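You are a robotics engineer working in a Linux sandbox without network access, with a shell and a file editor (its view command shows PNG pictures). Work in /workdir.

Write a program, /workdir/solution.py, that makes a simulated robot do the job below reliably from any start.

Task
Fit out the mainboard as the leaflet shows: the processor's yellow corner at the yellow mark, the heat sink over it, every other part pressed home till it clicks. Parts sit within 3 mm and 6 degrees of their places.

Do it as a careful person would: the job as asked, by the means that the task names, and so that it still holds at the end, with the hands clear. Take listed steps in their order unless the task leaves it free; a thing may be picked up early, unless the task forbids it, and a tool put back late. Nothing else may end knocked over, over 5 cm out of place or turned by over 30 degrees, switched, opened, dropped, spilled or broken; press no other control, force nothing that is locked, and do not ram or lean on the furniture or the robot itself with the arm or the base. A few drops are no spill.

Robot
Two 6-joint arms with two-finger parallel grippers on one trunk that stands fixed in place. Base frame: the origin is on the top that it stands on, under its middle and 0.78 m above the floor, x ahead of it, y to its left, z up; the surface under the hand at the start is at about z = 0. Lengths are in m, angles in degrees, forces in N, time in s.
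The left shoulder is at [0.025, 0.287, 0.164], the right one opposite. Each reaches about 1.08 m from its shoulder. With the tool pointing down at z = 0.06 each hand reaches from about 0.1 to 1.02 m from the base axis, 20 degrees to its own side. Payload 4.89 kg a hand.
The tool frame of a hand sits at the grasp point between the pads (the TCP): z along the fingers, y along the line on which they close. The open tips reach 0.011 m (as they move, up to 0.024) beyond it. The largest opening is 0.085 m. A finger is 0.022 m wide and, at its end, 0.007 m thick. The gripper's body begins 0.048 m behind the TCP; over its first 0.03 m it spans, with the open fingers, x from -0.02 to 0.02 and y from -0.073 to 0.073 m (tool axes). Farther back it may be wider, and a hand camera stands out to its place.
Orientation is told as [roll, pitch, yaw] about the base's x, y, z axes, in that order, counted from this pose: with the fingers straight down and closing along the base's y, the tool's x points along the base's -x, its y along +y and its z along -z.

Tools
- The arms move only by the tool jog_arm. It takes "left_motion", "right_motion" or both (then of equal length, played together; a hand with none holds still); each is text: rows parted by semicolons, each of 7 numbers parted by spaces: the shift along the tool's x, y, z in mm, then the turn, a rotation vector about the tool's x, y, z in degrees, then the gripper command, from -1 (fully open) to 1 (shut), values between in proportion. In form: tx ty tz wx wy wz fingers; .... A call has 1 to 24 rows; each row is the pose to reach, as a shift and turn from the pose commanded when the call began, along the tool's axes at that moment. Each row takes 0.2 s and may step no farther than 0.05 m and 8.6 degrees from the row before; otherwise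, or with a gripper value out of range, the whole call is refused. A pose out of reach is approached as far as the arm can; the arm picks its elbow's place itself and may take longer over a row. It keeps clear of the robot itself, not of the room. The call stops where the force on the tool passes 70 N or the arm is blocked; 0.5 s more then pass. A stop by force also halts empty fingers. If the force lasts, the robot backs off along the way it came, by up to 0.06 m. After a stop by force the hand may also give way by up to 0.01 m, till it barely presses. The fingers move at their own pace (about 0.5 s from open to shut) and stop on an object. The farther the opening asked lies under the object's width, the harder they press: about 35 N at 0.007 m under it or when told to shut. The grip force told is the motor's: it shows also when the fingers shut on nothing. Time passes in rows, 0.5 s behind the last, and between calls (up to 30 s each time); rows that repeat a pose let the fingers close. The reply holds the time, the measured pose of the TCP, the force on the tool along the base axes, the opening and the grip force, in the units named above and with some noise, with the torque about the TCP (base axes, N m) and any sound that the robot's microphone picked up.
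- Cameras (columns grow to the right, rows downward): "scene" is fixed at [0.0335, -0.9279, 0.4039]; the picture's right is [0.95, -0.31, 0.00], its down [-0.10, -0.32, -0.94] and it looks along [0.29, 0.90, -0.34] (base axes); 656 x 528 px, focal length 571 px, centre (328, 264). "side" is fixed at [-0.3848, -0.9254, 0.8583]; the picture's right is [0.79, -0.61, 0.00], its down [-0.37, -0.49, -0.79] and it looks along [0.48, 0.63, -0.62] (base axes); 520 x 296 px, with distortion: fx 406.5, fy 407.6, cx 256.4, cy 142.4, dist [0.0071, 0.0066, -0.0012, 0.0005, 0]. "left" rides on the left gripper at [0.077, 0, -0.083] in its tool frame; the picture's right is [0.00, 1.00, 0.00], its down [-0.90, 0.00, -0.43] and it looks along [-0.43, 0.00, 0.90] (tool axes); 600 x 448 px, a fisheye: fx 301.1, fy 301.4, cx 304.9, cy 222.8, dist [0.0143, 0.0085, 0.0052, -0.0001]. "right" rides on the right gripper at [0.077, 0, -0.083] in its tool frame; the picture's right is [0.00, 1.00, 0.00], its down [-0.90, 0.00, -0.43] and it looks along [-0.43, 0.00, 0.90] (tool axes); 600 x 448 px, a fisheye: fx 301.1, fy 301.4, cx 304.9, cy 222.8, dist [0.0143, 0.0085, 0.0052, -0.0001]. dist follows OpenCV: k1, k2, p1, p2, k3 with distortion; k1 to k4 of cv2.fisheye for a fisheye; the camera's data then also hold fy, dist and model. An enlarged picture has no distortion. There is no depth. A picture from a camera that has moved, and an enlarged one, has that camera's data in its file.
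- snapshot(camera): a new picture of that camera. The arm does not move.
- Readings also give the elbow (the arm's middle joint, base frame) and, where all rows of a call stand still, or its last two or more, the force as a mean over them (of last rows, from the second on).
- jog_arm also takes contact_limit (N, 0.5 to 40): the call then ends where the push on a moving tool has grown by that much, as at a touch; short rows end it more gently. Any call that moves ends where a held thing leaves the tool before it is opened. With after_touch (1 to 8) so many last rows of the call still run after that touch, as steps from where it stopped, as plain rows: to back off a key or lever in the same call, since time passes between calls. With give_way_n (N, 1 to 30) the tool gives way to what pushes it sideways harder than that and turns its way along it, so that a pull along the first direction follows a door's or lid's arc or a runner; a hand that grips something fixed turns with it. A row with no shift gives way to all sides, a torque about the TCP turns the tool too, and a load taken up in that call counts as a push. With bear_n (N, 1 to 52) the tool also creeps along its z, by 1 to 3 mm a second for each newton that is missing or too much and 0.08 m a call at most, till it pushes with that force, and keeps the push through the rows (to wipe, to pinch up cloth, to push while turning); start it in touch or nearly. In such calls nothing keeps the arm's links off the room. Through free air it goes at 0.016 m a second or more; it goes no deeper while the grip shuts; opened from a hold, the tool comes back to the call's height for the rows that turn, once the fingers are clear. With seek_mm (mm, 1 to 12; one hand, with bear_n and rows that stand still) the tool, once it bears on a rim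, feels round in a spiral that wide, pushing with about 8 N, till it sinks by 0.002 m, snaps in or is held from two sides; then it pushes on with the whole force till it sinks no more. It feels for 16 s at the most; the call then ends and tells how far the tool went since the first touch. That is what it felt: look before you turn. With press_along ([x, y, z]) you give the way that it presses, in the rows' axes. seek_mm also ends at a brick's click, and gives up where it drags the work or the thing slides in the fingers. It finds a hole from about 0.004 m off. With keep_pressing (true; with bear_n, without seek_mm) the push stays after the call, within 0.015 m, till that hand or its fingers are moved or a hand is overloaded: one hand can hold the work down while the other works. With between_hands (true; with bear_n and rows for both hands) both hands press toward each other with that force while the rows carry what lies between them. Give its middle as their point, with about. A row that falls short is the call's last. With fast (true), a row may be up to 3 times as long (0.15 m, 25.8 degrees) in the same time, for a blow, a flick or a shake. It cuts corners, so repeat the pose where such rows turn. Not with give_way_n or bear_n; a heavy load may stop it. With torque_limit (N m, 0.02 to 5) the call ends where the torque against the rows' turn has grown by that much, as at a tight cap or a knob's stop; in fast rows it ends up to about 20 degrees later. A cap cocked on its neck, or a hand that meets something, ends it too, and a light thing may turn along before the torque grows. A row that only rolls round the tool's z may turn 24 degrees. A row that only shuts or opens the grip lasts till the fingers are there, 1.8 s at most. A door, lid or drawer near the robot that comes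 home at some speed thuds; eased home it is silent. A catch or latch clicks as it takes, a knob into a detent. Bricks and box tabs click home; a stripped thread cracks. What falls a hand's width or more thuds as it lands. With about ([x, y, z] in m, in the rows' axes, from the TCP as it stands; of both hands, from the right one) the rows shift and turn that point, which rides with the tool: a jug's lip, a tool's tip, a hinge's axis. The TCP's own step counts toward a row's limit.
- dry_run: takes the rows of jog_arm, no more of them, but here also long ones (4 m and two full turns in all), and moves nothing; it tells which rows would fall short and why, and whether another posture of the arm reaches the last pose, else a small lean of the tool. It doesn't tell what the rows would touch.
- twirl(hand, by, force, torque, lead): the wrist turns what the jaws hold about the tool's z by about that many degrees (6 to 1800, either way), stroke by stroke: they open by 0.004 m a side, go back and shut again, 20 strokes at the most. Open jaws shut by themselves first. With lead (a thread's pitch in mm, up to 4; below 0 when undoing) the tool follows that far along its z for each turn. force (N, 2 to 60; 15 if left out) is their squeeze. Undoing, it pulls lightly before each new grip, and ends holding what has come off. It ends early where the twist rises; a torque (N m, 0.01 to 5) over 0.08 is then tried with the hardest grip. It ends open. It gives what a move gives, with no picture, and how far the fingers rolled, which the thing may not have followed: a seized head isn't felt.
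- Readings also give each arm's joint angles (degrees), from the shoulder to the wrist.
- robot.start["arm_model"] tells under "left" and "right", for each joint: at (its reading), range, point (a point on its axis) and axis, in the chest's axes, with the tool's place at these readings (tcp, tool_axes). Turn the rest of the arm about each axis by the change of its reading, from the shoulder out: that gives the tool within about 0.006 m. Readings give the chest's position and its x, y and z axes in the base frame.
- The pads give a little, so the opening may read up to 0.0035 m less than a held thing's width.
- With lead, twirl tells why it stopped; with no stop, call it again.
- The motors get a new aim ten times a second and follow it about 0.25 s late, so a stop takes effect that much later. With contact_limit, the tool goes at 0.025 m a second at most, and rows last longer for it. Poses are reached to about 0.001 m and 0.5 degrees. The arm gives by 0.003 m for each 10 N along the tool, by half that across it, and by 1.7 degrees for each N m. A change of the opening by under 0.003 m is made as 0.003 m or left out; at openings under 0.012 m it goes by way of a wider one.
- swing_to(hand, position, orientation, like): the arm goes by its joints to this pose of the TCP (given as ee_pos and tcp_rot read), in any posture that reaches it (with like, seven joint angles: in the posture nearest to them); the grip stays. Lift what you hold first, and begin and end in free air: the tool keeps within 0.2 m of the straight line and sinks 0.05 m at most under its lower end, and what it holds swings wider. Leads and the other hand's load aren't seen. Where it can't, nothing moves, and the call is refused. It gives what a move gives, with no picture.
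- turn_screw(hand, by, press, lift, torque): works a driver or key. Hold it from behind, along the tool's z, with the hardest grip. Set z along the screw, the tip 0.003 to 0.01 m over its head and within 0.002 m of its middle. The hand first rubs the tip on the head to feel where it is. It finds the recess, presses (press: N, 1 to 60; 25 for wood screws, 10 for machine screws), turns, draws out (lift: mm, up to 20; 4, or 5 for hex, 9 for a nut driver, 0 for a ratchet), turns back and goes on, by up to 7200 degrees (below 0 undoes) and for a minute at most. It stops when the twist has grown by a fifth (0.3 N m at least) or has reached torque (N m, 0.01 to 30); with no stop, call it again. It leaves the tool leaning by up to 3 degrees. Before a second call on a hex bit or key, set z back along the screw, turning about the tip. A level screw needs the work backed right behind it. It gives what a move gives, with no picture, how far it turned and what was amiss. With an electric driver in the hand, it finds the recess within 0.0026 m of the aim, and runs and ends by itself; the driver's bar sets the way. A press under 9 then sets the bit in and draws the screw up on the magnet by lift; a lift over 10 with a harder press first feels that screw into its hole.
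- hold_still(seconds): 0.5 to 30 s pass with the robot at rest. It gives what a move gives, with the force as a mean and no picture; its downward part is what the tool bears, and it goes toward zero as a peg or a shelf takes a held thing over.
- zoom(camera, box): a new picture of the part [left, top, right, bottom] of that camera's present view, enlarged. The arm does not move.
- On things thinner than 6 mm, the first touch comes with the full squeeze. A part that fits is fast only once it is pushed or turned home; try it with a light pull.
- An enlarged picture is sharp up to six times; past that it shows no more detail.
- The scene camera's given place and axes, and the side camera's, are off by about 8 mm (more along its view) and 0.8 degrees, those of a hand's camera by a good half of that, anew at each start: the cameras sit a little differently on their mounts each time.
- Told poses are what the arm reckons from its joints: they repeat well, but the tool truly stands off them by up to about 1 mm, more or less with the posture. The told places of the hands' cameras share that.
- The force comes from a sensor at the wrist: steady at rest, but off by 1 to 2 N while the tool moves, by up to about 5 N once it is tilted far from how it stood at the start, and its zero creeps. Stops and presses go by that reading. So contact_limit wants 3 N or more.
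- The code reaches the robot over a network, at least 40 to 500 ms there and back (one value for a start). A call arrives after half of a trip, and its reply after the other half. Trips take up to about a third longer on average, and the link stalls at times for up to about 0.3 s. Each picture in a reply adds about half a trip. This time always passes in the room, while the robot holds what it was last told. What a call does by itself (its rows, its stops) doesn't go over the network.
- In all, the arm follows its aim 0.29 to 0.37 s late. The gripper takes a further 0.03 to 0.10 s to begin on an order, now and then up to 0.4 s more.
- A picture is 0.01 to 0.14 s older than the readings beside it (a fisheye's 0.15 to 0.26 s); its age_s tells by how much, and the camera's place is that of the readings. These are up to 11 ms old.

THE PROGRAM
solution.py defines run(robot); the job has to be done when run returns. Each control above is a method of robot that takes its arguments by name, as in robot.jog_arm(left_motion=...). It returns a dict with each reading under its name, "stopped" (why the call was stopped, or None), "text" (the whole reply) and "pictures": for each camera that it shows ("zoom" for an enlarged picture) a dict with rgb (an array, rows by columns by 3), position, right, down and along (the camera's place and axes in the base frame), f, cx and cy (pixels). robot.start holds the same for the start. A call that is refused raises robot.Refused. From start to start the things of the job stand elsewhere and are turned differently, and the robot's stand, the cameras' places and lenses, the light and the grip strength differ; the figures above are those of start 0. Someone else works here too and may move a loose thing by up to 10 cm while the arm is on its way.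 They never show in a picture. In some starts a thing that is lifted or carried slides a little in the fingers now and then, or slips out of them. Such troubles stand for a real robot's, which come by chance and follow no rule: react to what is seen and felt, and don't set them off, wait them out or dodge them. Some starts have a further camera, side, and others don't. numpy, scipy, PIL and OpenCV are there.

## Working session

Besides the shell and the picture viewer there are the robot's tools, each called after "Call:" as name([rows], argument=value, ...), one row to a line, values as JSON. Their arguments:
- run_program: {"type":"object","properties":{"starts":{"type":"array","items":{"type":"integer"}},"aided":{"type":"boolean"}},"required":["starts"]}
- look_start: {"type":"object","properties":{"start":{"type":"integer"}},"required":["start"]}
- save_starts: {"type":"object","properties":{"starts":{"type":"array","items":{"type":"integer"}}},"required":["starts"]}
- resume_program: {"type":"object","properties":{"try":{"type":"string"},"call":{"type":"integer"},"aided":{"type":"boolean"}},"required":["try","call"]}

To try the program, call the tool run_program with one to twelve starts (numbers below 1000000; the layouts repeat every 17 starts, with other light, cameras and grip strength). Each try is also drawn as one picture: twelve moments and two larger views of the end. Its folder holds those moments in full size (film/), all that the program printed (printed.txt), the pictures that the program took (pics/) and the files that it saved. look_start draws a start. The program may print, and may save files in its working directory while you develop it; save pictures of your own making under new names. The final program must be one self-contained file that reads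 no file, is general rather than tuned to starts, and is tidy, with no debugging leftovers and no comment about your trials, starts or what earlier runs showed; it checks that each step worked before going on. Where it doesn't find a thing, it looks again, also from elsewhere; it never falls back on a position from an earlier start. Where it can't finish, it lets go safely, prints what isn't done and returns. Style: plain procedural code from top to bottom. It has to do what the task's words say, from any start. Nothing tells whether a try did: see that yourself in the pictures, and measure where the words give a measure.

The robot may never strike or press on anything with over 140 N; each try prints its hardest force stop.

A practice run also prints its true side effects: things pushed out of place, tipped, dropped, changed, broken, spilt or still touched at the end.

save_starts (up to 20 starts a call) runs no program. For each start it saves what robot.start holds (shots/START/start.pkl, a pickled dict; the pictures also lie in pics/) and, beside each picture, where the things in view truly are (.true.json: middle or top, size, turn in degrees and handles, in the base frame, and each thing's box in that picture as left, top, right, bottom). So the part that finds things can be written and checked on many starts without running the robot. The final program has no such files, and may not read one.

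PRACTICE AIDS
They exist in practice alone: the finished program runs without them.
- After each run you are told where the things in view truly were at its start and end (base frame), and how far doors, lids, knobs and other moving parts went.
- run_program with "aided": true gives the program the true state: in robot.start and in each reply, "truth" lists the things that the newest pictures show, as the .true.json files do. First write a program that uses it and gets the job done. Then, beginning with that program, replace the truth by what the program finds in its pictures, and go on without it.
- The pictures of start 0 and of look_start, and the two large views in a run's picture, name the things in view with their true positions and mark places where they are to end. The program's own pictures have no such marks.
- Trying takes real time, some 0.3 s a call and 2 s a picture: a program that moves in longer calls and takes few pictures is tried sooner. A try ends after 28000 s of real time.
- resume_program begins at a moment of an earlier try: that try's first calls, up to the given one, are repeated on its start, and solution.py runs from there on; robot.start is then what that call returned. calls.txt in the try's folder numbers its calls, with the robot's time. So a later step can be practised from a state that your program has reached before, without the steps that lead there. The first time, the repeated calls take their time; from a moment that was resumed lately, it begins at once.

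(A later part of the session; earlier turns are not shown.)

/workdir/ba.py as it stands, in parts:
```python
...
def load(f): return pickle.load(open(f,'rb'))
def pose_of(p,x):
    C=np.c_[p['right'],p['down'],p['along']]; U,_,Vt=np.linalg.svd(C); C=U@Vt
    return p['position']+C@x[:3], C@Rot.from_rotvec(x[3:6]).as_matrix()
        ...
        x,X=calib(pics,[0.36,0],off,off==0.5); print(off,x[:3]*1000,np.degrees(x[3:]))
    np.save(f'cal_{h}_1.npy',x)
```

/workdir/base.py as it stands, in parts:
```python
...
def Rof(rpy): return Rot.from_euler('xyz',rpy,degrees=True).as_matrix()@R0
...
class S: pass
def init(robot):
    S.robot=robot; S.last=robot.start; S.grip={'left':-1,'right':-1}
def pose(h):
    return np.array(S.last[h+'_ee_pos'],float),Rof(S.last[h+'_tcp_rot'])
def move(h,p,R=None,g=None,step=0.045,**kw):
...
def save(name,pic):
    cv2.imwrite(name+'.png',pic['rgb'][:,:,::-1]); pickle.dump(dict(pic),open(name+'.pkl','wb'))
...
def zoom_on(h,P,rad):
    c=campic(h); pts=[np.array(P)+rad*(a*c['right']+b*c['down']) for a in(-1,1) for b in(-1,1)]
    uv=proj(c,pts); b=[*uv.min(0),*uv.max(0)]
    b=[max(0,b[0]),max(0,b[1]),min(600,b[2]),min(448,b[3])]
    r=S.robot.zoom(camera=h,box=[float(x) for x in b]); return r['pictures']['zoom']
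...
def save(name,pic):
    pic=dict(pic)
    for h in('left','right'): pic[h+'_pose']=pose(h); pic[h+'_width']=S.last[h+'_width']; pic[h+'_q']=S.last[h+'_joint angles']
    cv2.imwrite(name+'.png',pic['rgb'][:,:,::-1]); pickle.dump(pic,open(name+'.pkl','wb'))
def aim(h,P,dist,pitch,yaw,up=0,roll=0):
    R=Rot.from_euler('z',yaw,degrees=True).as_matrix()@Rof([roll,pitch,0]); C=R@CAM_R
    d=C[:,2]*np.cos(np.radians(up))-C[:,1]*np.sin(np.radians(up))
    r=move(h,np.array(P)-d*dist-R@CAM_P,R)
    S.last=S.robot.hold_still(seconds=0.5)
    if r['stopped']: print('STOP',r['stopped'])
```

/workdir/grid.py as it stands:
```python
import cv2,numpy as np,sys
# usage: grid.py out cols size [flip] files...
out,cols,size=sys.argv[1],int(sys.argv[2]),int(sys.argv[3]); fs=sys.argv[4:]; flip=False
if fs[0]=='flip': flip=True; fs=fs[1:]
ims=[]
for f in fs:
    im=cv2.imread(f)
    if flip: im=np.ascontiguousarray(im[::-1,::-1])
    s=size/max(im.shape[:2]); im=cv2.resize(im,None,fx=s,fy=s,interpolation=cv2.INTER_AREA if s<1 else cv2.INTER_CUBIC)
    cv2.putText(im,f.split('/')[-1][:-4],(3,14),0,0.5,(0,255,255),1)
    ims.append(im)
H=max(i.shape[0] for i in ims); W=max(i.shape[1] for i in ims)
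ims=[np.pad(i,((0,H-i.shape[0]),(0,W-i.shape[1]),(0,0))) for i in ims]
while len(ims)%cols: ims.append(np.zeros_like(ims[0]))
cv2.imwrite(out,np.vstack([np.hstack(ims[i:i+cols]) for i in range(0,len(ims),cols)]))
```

View /workdir/v/t.png

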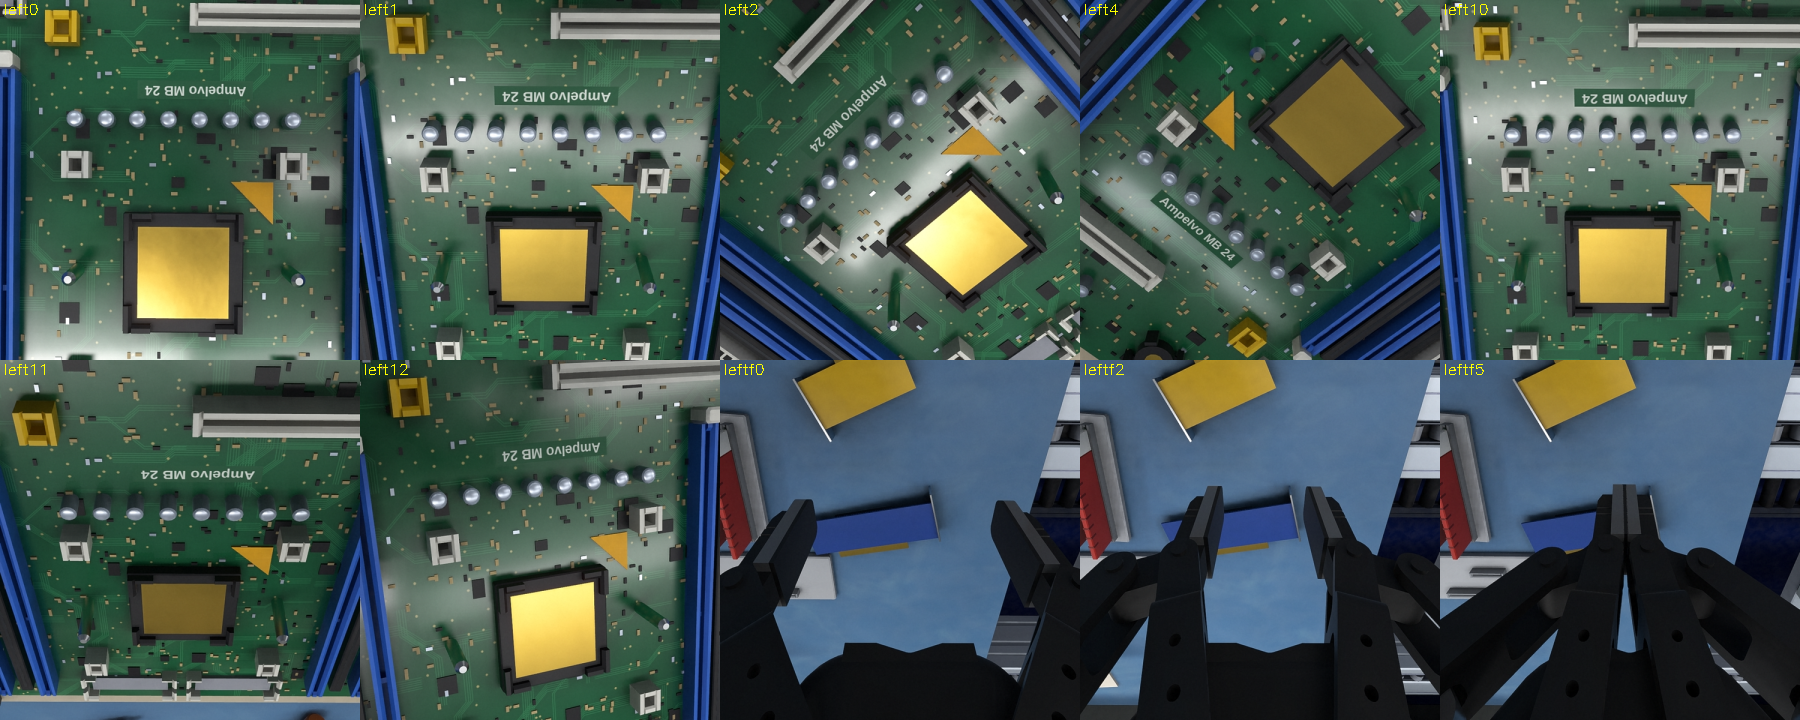

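```bash
cd /workdir; cat > e1.py <<'E'
def run(robot):
    init(robot)
    move('left',[0.4,0.45,0.3],Rof([0,0,0]))
    h='right'
    for n,P,rad in [('cpu',[.28,-.222,.017],.035),('cell',[.28,-.28,.017],.02),('sink',[.48,-.25,.018],.075),('chip',[.149,-.237,.009],.03),('reg',[.361,-.356,.015],.032),('reg2',[.378,-.187,.014],.032),('beep',[.214,-.201,.007],.018),('pin',[.374,-.466,.007],.022),('fan',[.554,-.406,.008],.04),('sock',[.385,-.28,.01],.035)]:
        views=[(25,0),(-35,0),(-35,90),(-35,-90)]
        if P[0]<0.3: views=[(25,0),(-25,-135 ),(-35,-90),(-25,90)]
        if n=='chip' or n=='beep': views=[(0,-135),(-25,-135),(-35,-90),(-25,-50)]
        for k,(pitch,yaw) in enumerate(views):
            try:
                aim(h,P,0.25,pitch,yaw,-3)
                save('%s%d'%(n,k),zoom_on(h,P,rad))
            except Exception as e: print(n,k,e)
    move('right',[0.4,-0.45,0.3],Rof([0,0,0]))
    h='left'
    for n,P,rad in [('mem',[.33,.243,.026],.085),('blue',[.39,.425,.01],.09),('yel',[.245,.42,.01],.06),('hold',[.475,.27,.01],.08),('board',[.37,.0,.01],.15)]:
        for k,(pitch,yaw) in enumerate([(25,0),(-35,0),(-35,90),(-35,-90)]):
            if n=='yel' and k==1: pitch,yaw=-30,140
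            try:
                aim(h,P,0.25 if n!='board' else .32,pitch,yaw,3)
                save('%s%d'%(n,k),zoom_on(h,P,rad))
            except Exception as e: print(n,k,e)
    # the right gripper seen by the left camera
    for j,yaw in enumerate((0,90)):
        move('right',[0.38,-0.1,0.2],Rof([0,0,yaw]))
        aim('left',[0.38,-0.1,0.24],0.35,-60,-90,5)
        for i,g in enumerate([-1,0,0.67,1]):
            if j==0 and i not in(0,3): continue
            move('right',pose('right')[0],g=g); S.last=robot.hold_still(seconds=1)
            save('grip%d%d'%(j,i),zoom_on('left',[0.38,-0.1,0.25],0.09))
E
cat base.py e1.py > solution.py
```

```text
(no output)
```

Call:
run_program(starts=[1])

```text
start 1: the program ran to its end; ended at 287 s after 206 calls; force stops 0; side effects: none; picture: runs/006_start1/film.png
truly, at the start (base frame, m): processor middle [0.28, -0.222, 0.017], turned -90.0 degrees; round heat sink middle [0.48, -0.25, 0.018], turned -84.0 degrees; chipset heat sink middle [0.149, -0.237, 0.009], turned 21.0 degrees; regulator heat sink middle [0.378, -0.187, 0.014], turned -28.0 degrees; regulator heat sink middle [0.361, -0.356, 0.015], turned -135.0 degrees; coin cell middle [0.28, -0.28, 0.017], turned -90.0 degrees; beeper middle [0.214, -0.201, 0.007], turned 176.0 degrees; red memory stick middle [0.333, 0.284, 0.026], turned -94.0 degrees; red memory stick middle [0.331, 0.257, 0.026], turned -94.0 degrees; red memory stick middle [0.329, 0.23, 0.026], turned -94.0 degrees; red memory stick middle [0.327, 0.203, 0.026], turned -94.0 degrees; push pin middle [0.53, -0.039, 0.007], turned 118.0 degrees; push pin middle [0.531, 0.076, 0.007], turned -17.0 degrees; push pin middle [0.197, -0.07, 0.007],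 turned -100.0 degrees; push pin middle [0.374, -0.466, 0.007], turned 137.0 degrees; processor fan middle [0.554, -0.406, 0.008], turned 171.0 degrees
truly, at the end (base frame, m): processor middle [0.28, -0.222, 0.017], turned -90.0 degrees; round heat sink middle [0.48, -0.25, 0.018], turned -84.0 degrees; chipset heat sink middle [0.149, -0.237, 0.009], turned 21.0 degrees; regulator heat sink middle [0.378, -0.187, 0.014], turned -28.0 degrees; regulator heat sink middle [0.361, -0.356, 0.015], turned -135.0 degrees; coin cell middle [0.28, -0.28, 0.017], turned -90.0 degrees; beeper middle [0.214, -0.201, 0.007], turned 176.0 degrees; red memory stick middle [0.333, 0.284, 0.026], turned -94.0 degrees; red memory stick middle [0.331, 0.257, 0.026], turned -94.0 degrees; red memory stick middle [0.329, 0.23, 0.026], turned -94.0 degrees; red memory stick middle [0.327, 0.203, 0.026], turned -94.0 degrees; push pin middle [0.53, -0.039, 0.007], turned 118.0 degrees; push pin middle [0.531, 0.076, 0.007], turned -17.0 degrees; push pin middle [0.197, -0.07, 0.007], turned -100.0 degrees; push pin middle [0.374, -0.466, 0.007], turned 137.0 degrees; processor fan middle [0.554, -0.406, 0.008], turned 171.0 degrees
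```

```bash
cd /workdir; d=runs/006_start1; python3 grid.py v/t.png 4 450 flip $d/{cpu,cell,sink,fan}{0,1,2,3}.png;  python3 grid.py v/t2.png 4 400 flip $d/{chip,reg,beep,pin,sock}{0,1,2,3}.png; python3 grid.py v/t3.png 4 450 flip $d/{mem,blue,yel}{0,1,2,3}.png $d/grip{00,03,10,12}.png
```

```text
(no output)
```

View /workdir/v/t.png

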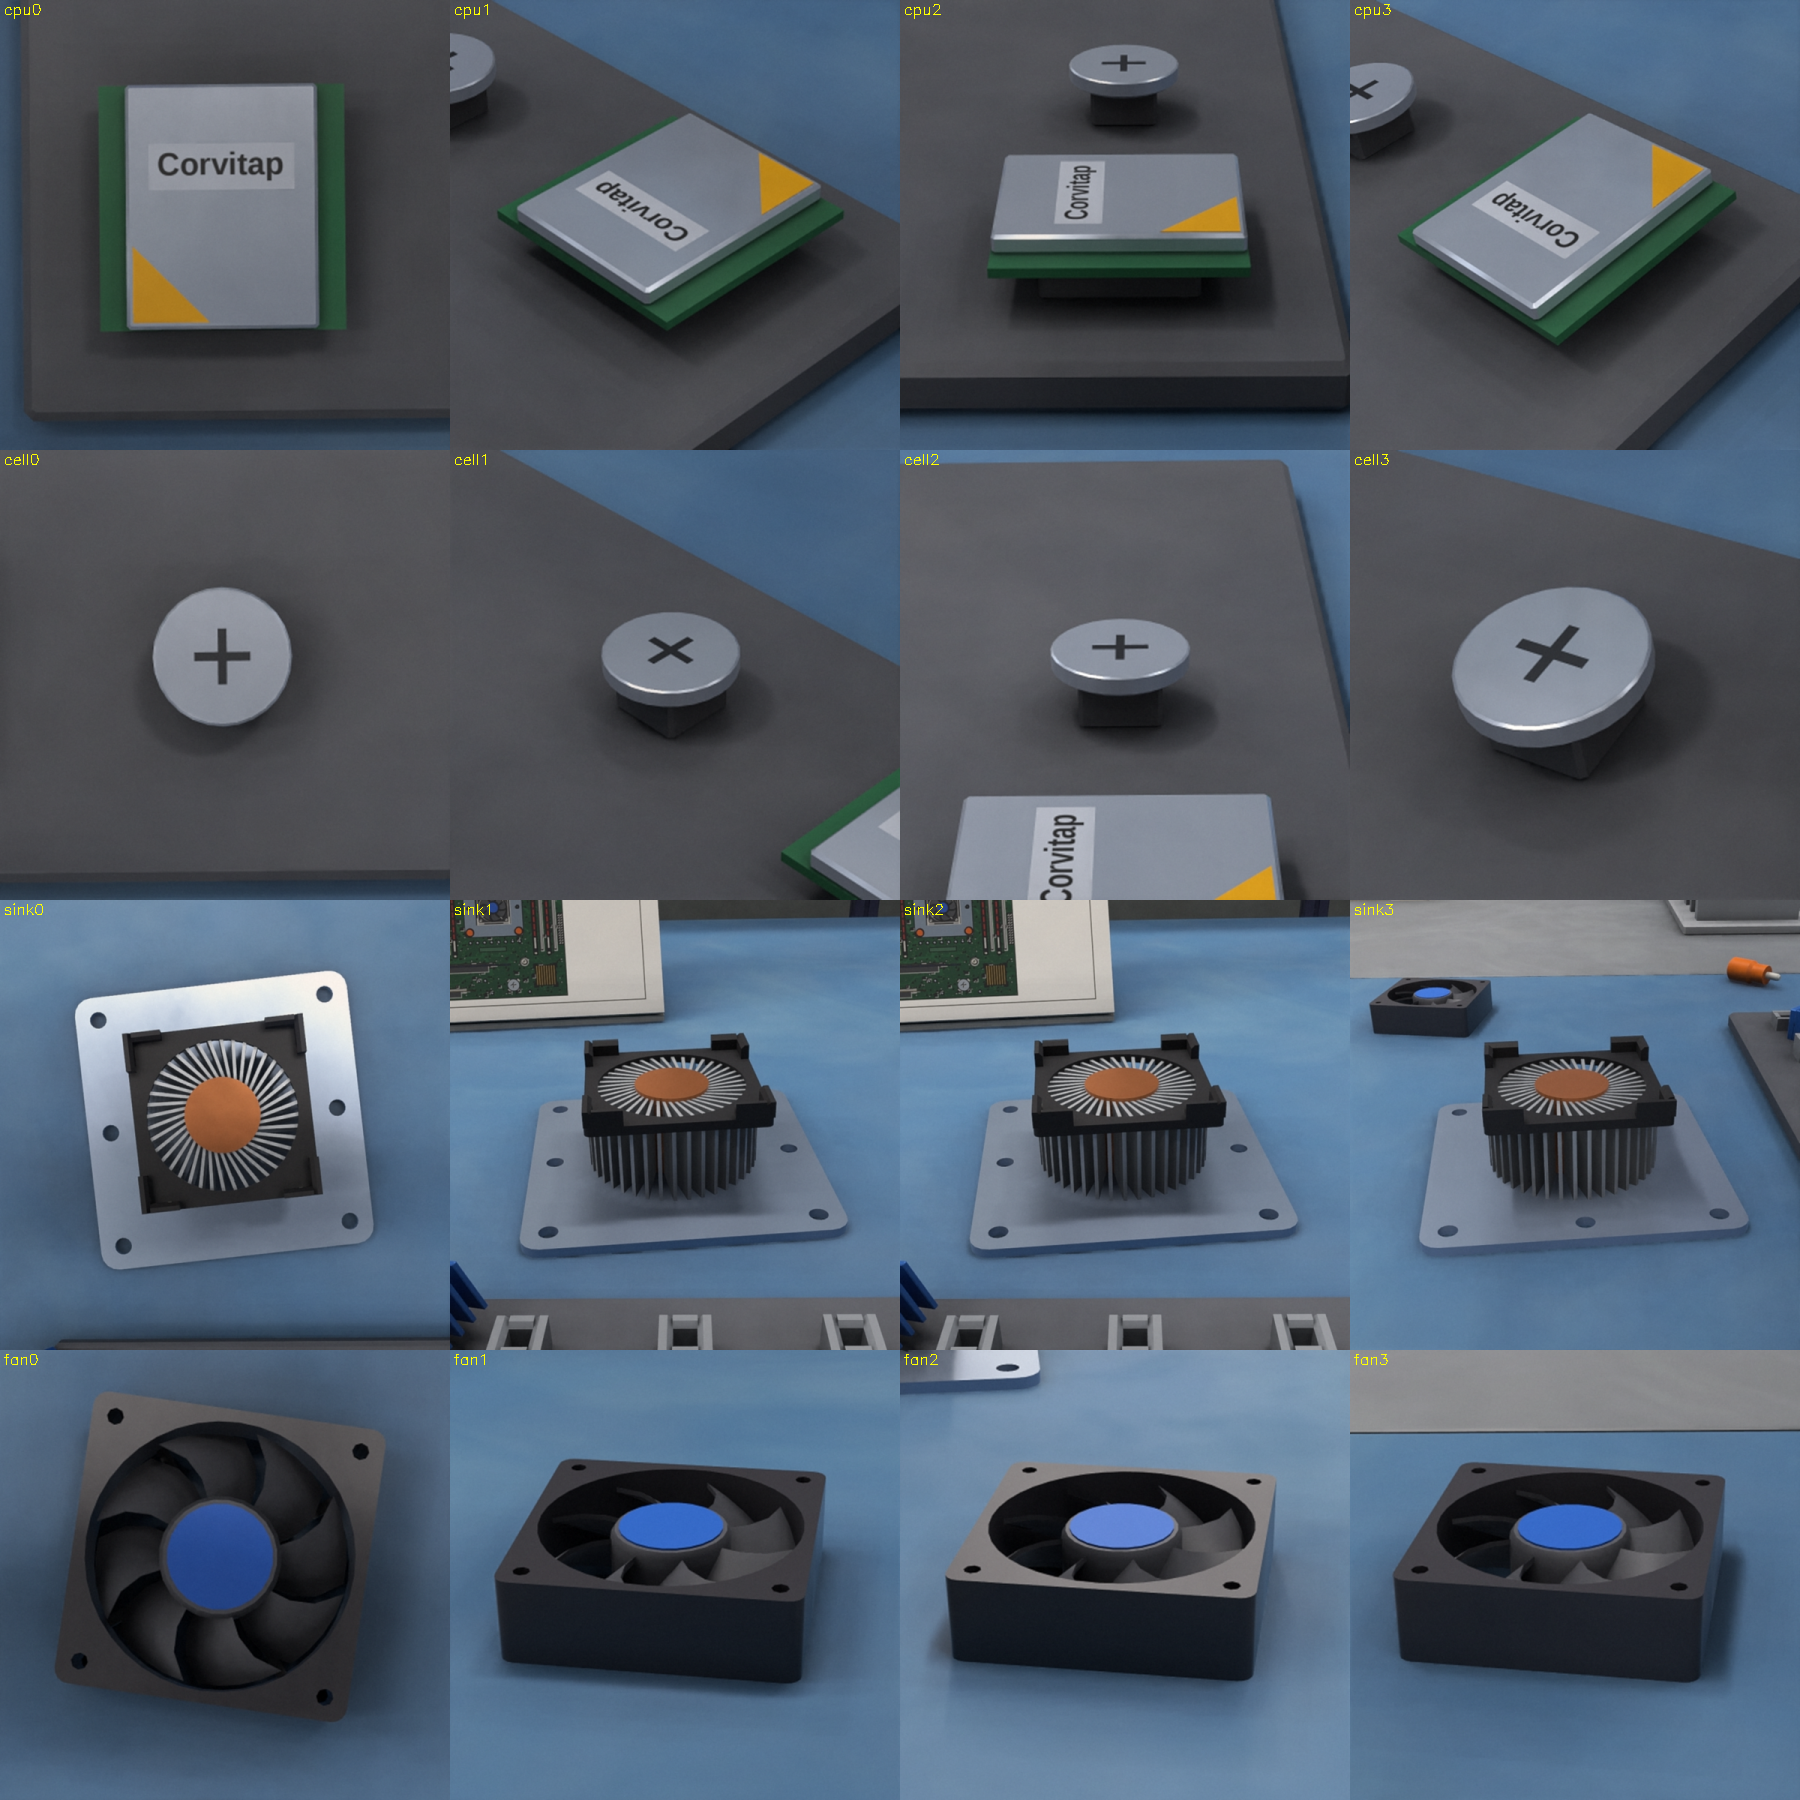

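View /workdir/v/t2.png

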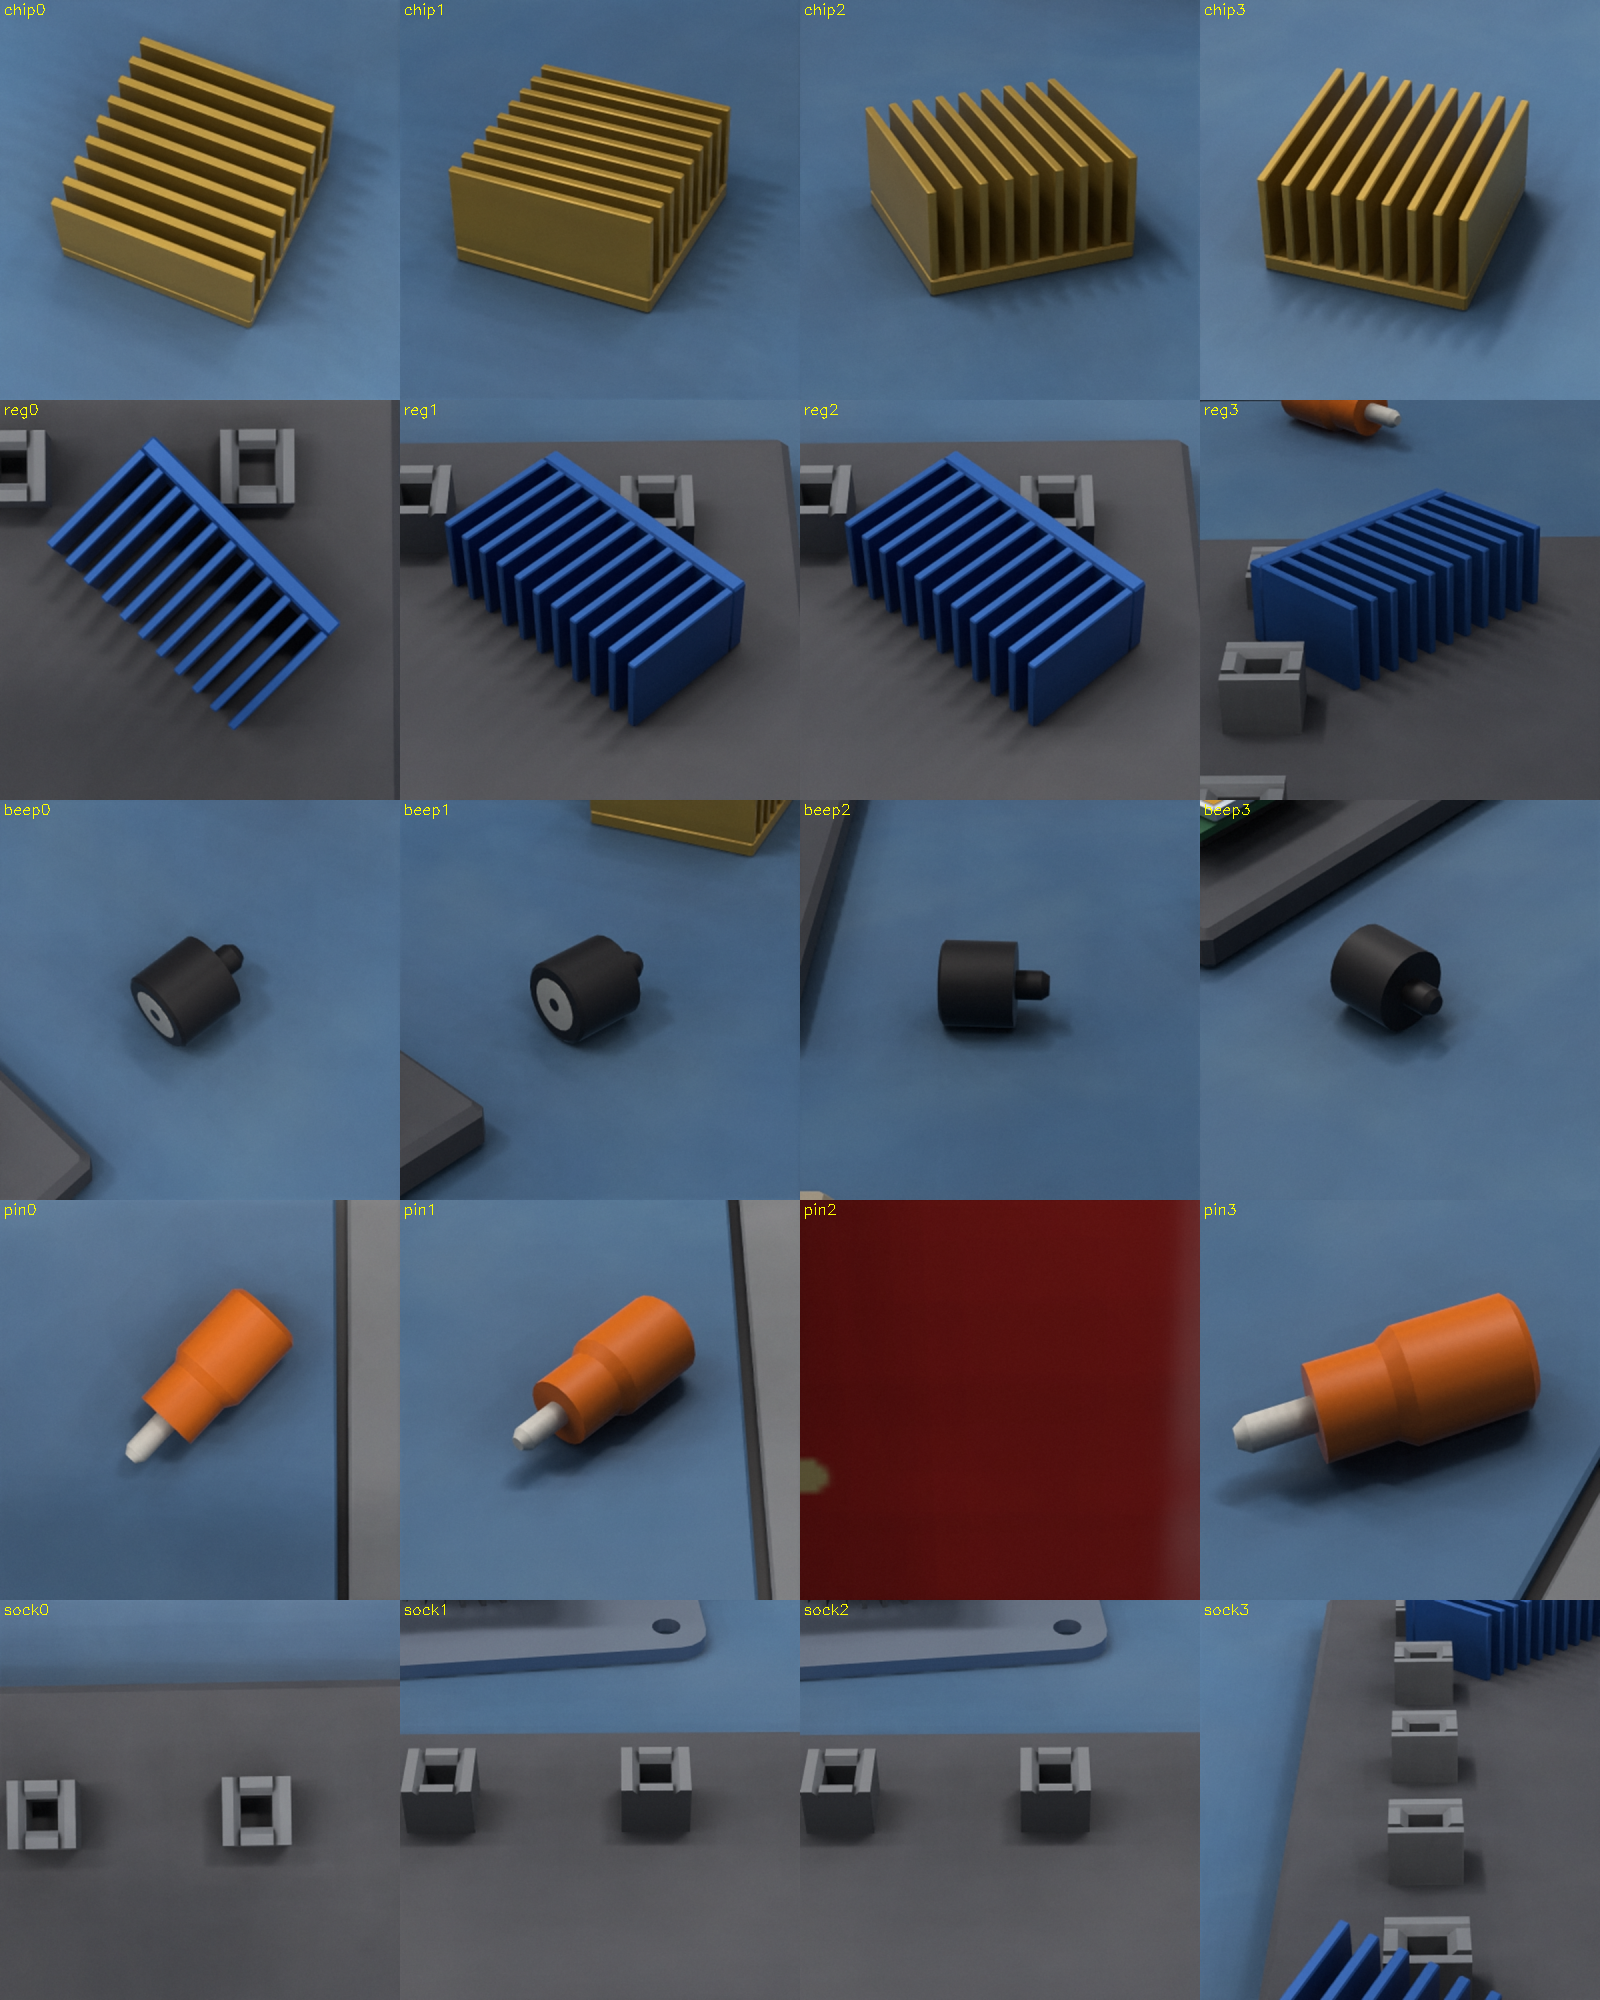

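View /workdir/v/t3.png

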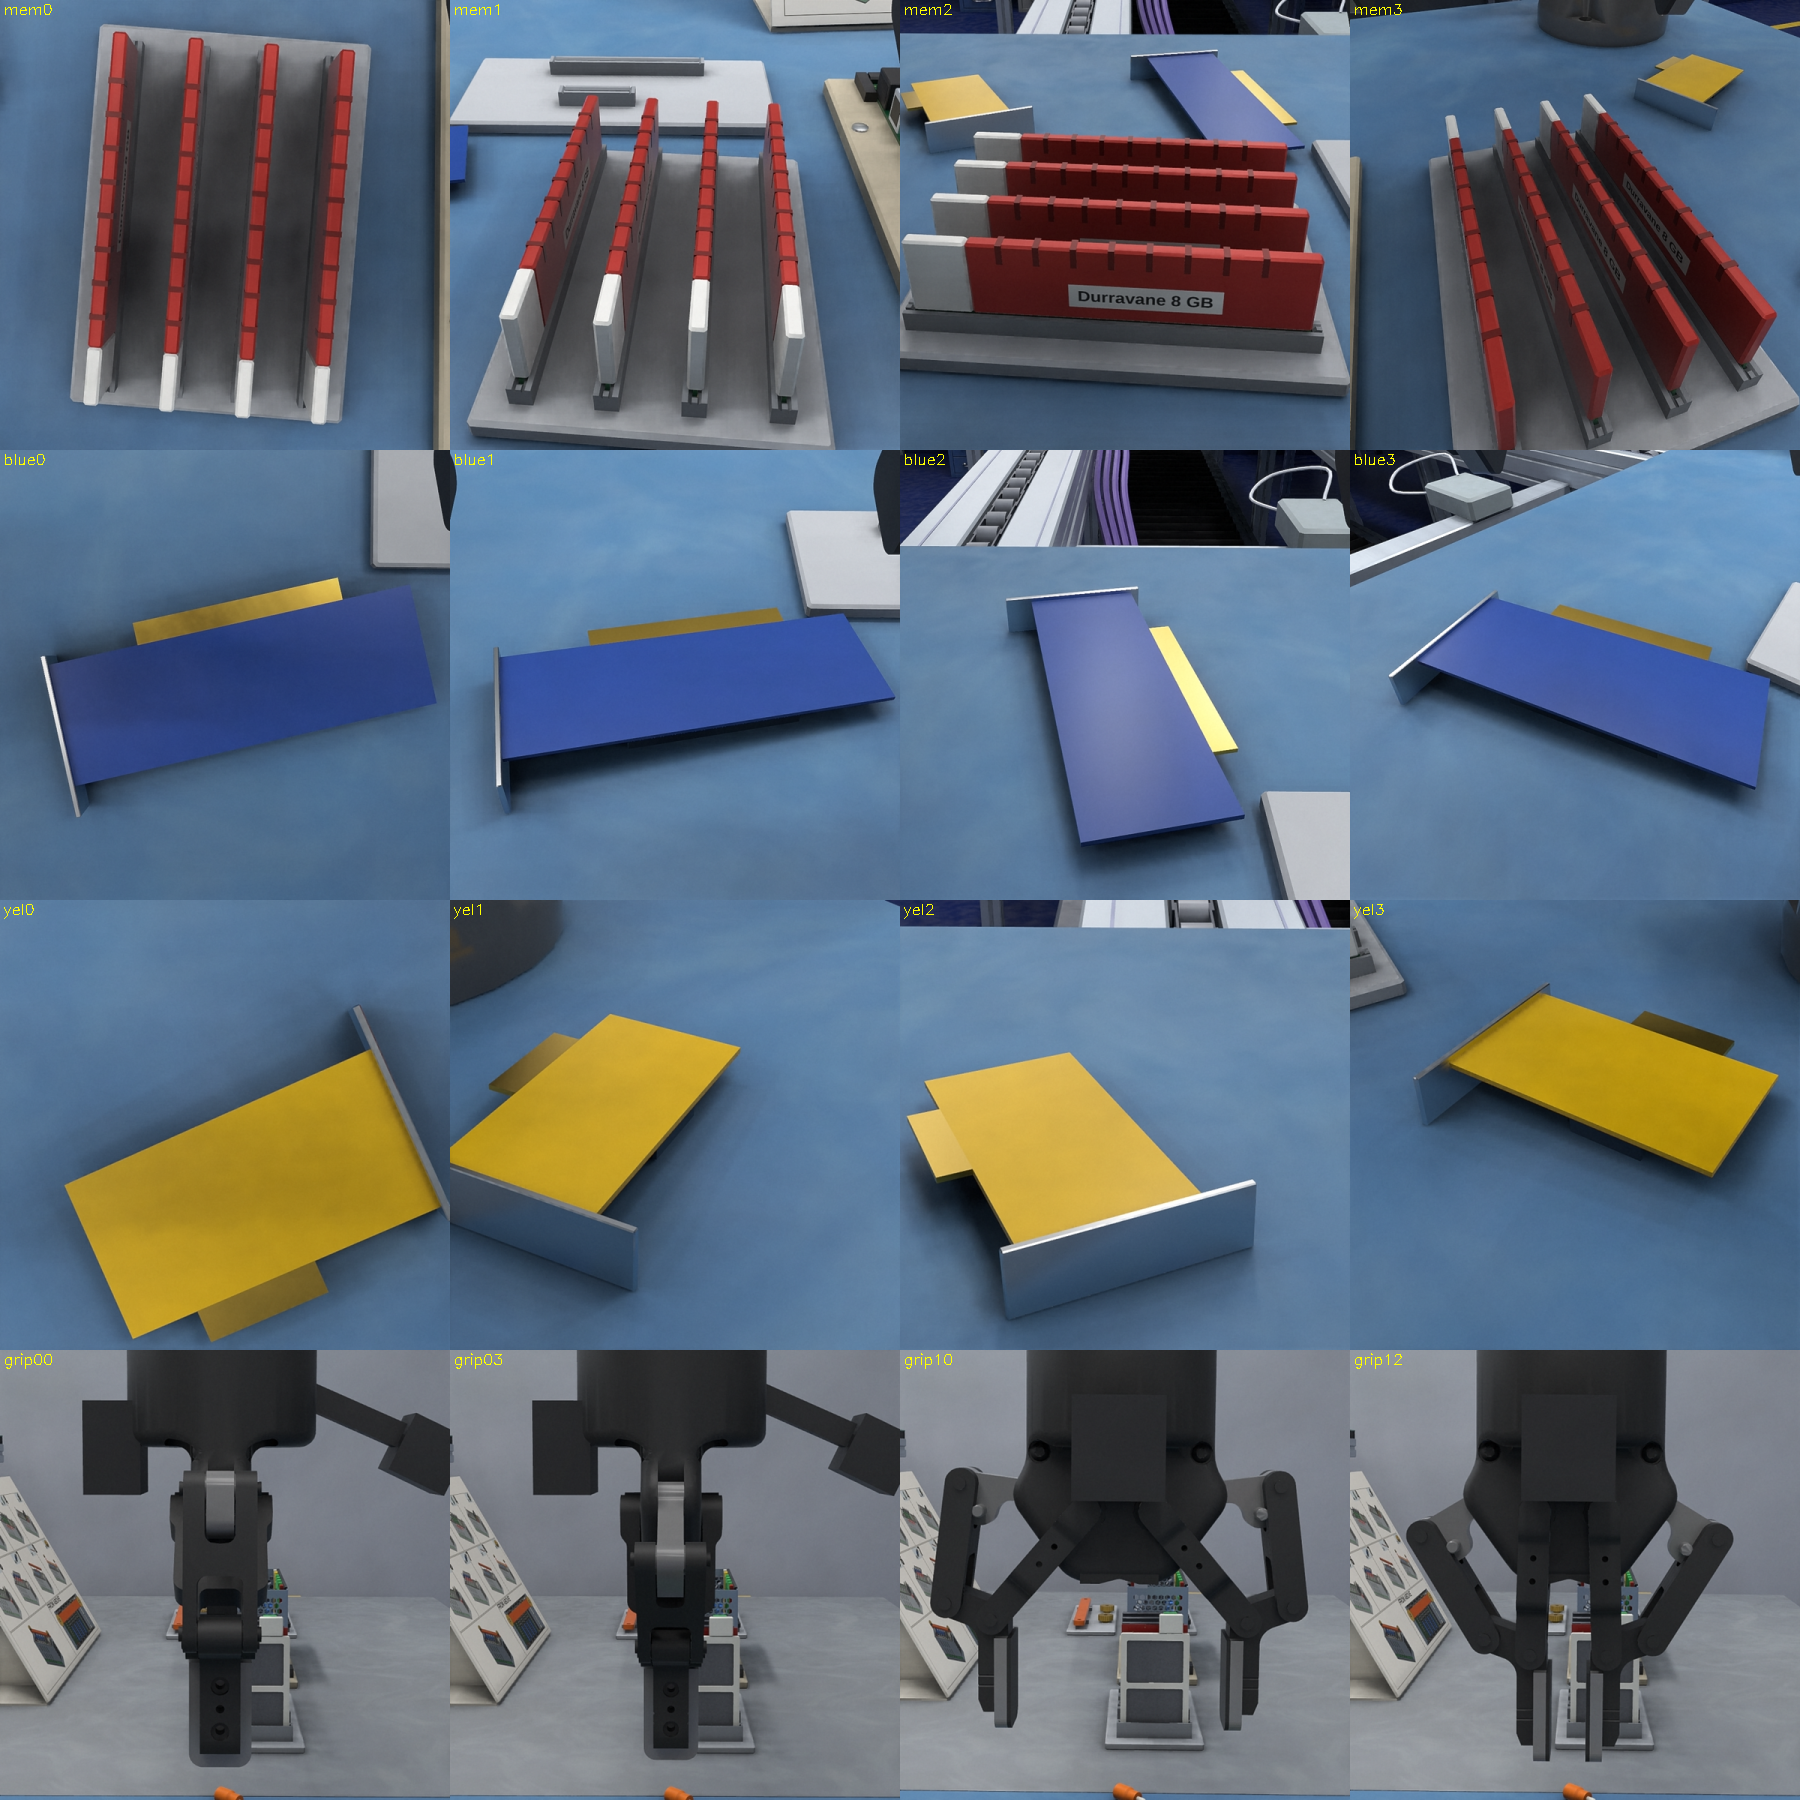

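```bash
cd /workdir
cat > meas.py <<'E'
import numpy as np,cv2,pickle
from scipy.spatial.transform import Rotation as Rot
from ba import pose_of,load
CAL={h:np.load(f'cal_{h}_1.npy') for h in('left','right')}
def cam(f,h):
    p=load(f); p['o'],p['C']=pose_of(p,CAL[h]); p['o']=p['o']*1000; return p
def rect(p,O,U,V,ur,vr,res,step=5,gain=1.0):
    O,U,V=[np.array(a,float) for a in(O,U,V)]
    us=np.arange(ur[0],ur[1],res); vs=np.arange(vr[1],vr[0],-res)
    P=O+us[None,:,None]*U+vs[:,None,None]*V; q=(P-p['o'])@p['C']
    u=p['cx']-.5+p['f']*q[...,0]/q[...,2]; v=p['cy']-.5+p['f']*q[...,1]/q[...,2]
    im=cv2.remap(p['rgb'][:,:,::-1],u.astype('f4'),v.astype('f4'),cv2.INTER_CUBIC)
    im=(255*(im/255.)**(1/gain)).astype('u1')
    if step:
      ov=im.copy()
      for a in np.arange(np.ceil(ur[0]/step)*step,ur[1],step):
        x=int(round((a-ur[0])/res)); cv2.line(ov,(x,0),(x,im.shape[0]),(0,255,255),1)
      for a in np.arange(np.ceil(vr[0]/step)*step,vr[1],step):
        y=int(round((vr[1]-a)/res)); cv2.line(ov,(0,y),(im.shape[1],y),(0,255,255),1)
      im=cv2.addWeighted(im,.75,ov,.25,0)
      k=step*(1 if step/res>30 else 2)
      for a in np.arange(np.ceil(ur[0]/k)*k,ur[1],k): cv2.putText(im,'%g'%a,(int((a-ur[0])/res)-8,11),0,.38,(0,255,255),1)
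      for a in np.arange(np.ceil(vr[0]/k)*k,vr[1],k): cv2.putText(im,'%g'%a,(0,int((vr[1]-a)/res)+4),0,.38,(0,255,255),1)
    return im
def axes(yaw):
    c,s=np.cos(np.radians(yaw)),np.sin(np.radians(yaw)); return np.array([c,s,0]),np.array([-s,c,0]),np.array([0,0,1.])
def sheet(ims,cols,out='v/t.png'):
    H=max(i.shape[0] for i in ims); W=max(i.shape[1] for i in ims)
    ims=[np.pad(i,((0,H-i.shape[0]+4),(0,W-i.shape[1]+4),(0,0))) for i in ims]
    while len(ims)%cols: ims.append(np.zeros_like(ims[0]))
    cv2.imwrite(out,np.vstack([np.hstack(ims[i:i+cols]) for i in range(0,len(ims),cols)]))
def tri(*obs):
    A=np.zeros((3,3)); b=np.zeros(3); R=[]
    for p,uv in obs:
        d=p['C']@np.r_[(uv[0]+.5-p['cx'])/p['f'],(uv[1]+.5-p['cy'])/p['f'],1]; d/=np.linalg.norm(d); M=np.eye(3)-np.outer(d,d); A+=M; b+=M@p['o']; R.append((M,p['o']))
    X=np.linalg.solve(A,b); return X.round(2),round(max(np.linalg.norm(M@(X-o)) for M,o in R),2)
E
python3 - <<'E'
from meas import *
d='runs/006_start1/'
ims=[]
for n in ('grip10','grip12'):
    p=cam(d+n+'.pkl','left'); t,R=p['right_pose']; t=t*1000
    print(t,R.round(3),p['right_width'])
    ims.append(rect(p,t-11*R[:,0],R[:,1],-R[:,2],(-85,85),(-30,110),0.2,10,2))
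p=cam(d+'grip03.pkl','left'); t,R=p['right_pose']; t=t*1000
ims.append(rect(p,t,R[:,0],-R[:,2],(-75,95),(-30,130),0.2,10,2))
p=cam(d+'grip13.pkl','left'); t,R=p['right_pose']; t=t*1000
ims.append(rect(p,t-11*R[:,0],R[:,1],-R[:,2],(-40,40),(-30,45),0.1,5,2))
sheet(ims,2)
E
```

```text
[ 380.8 -100.1  199.7] [[-0.002 -1.     0.   ]
 [-1.     0.002  0.   ]
 [ 0.     0.    -1.   ]] 0.0853
[ 380.8 -100.1  199.7] [[-0.002 -1.     0.   ]
 [-1.     0.002  0.   ]
 [ 0.     0.    -1.   ]] 0.0145
```

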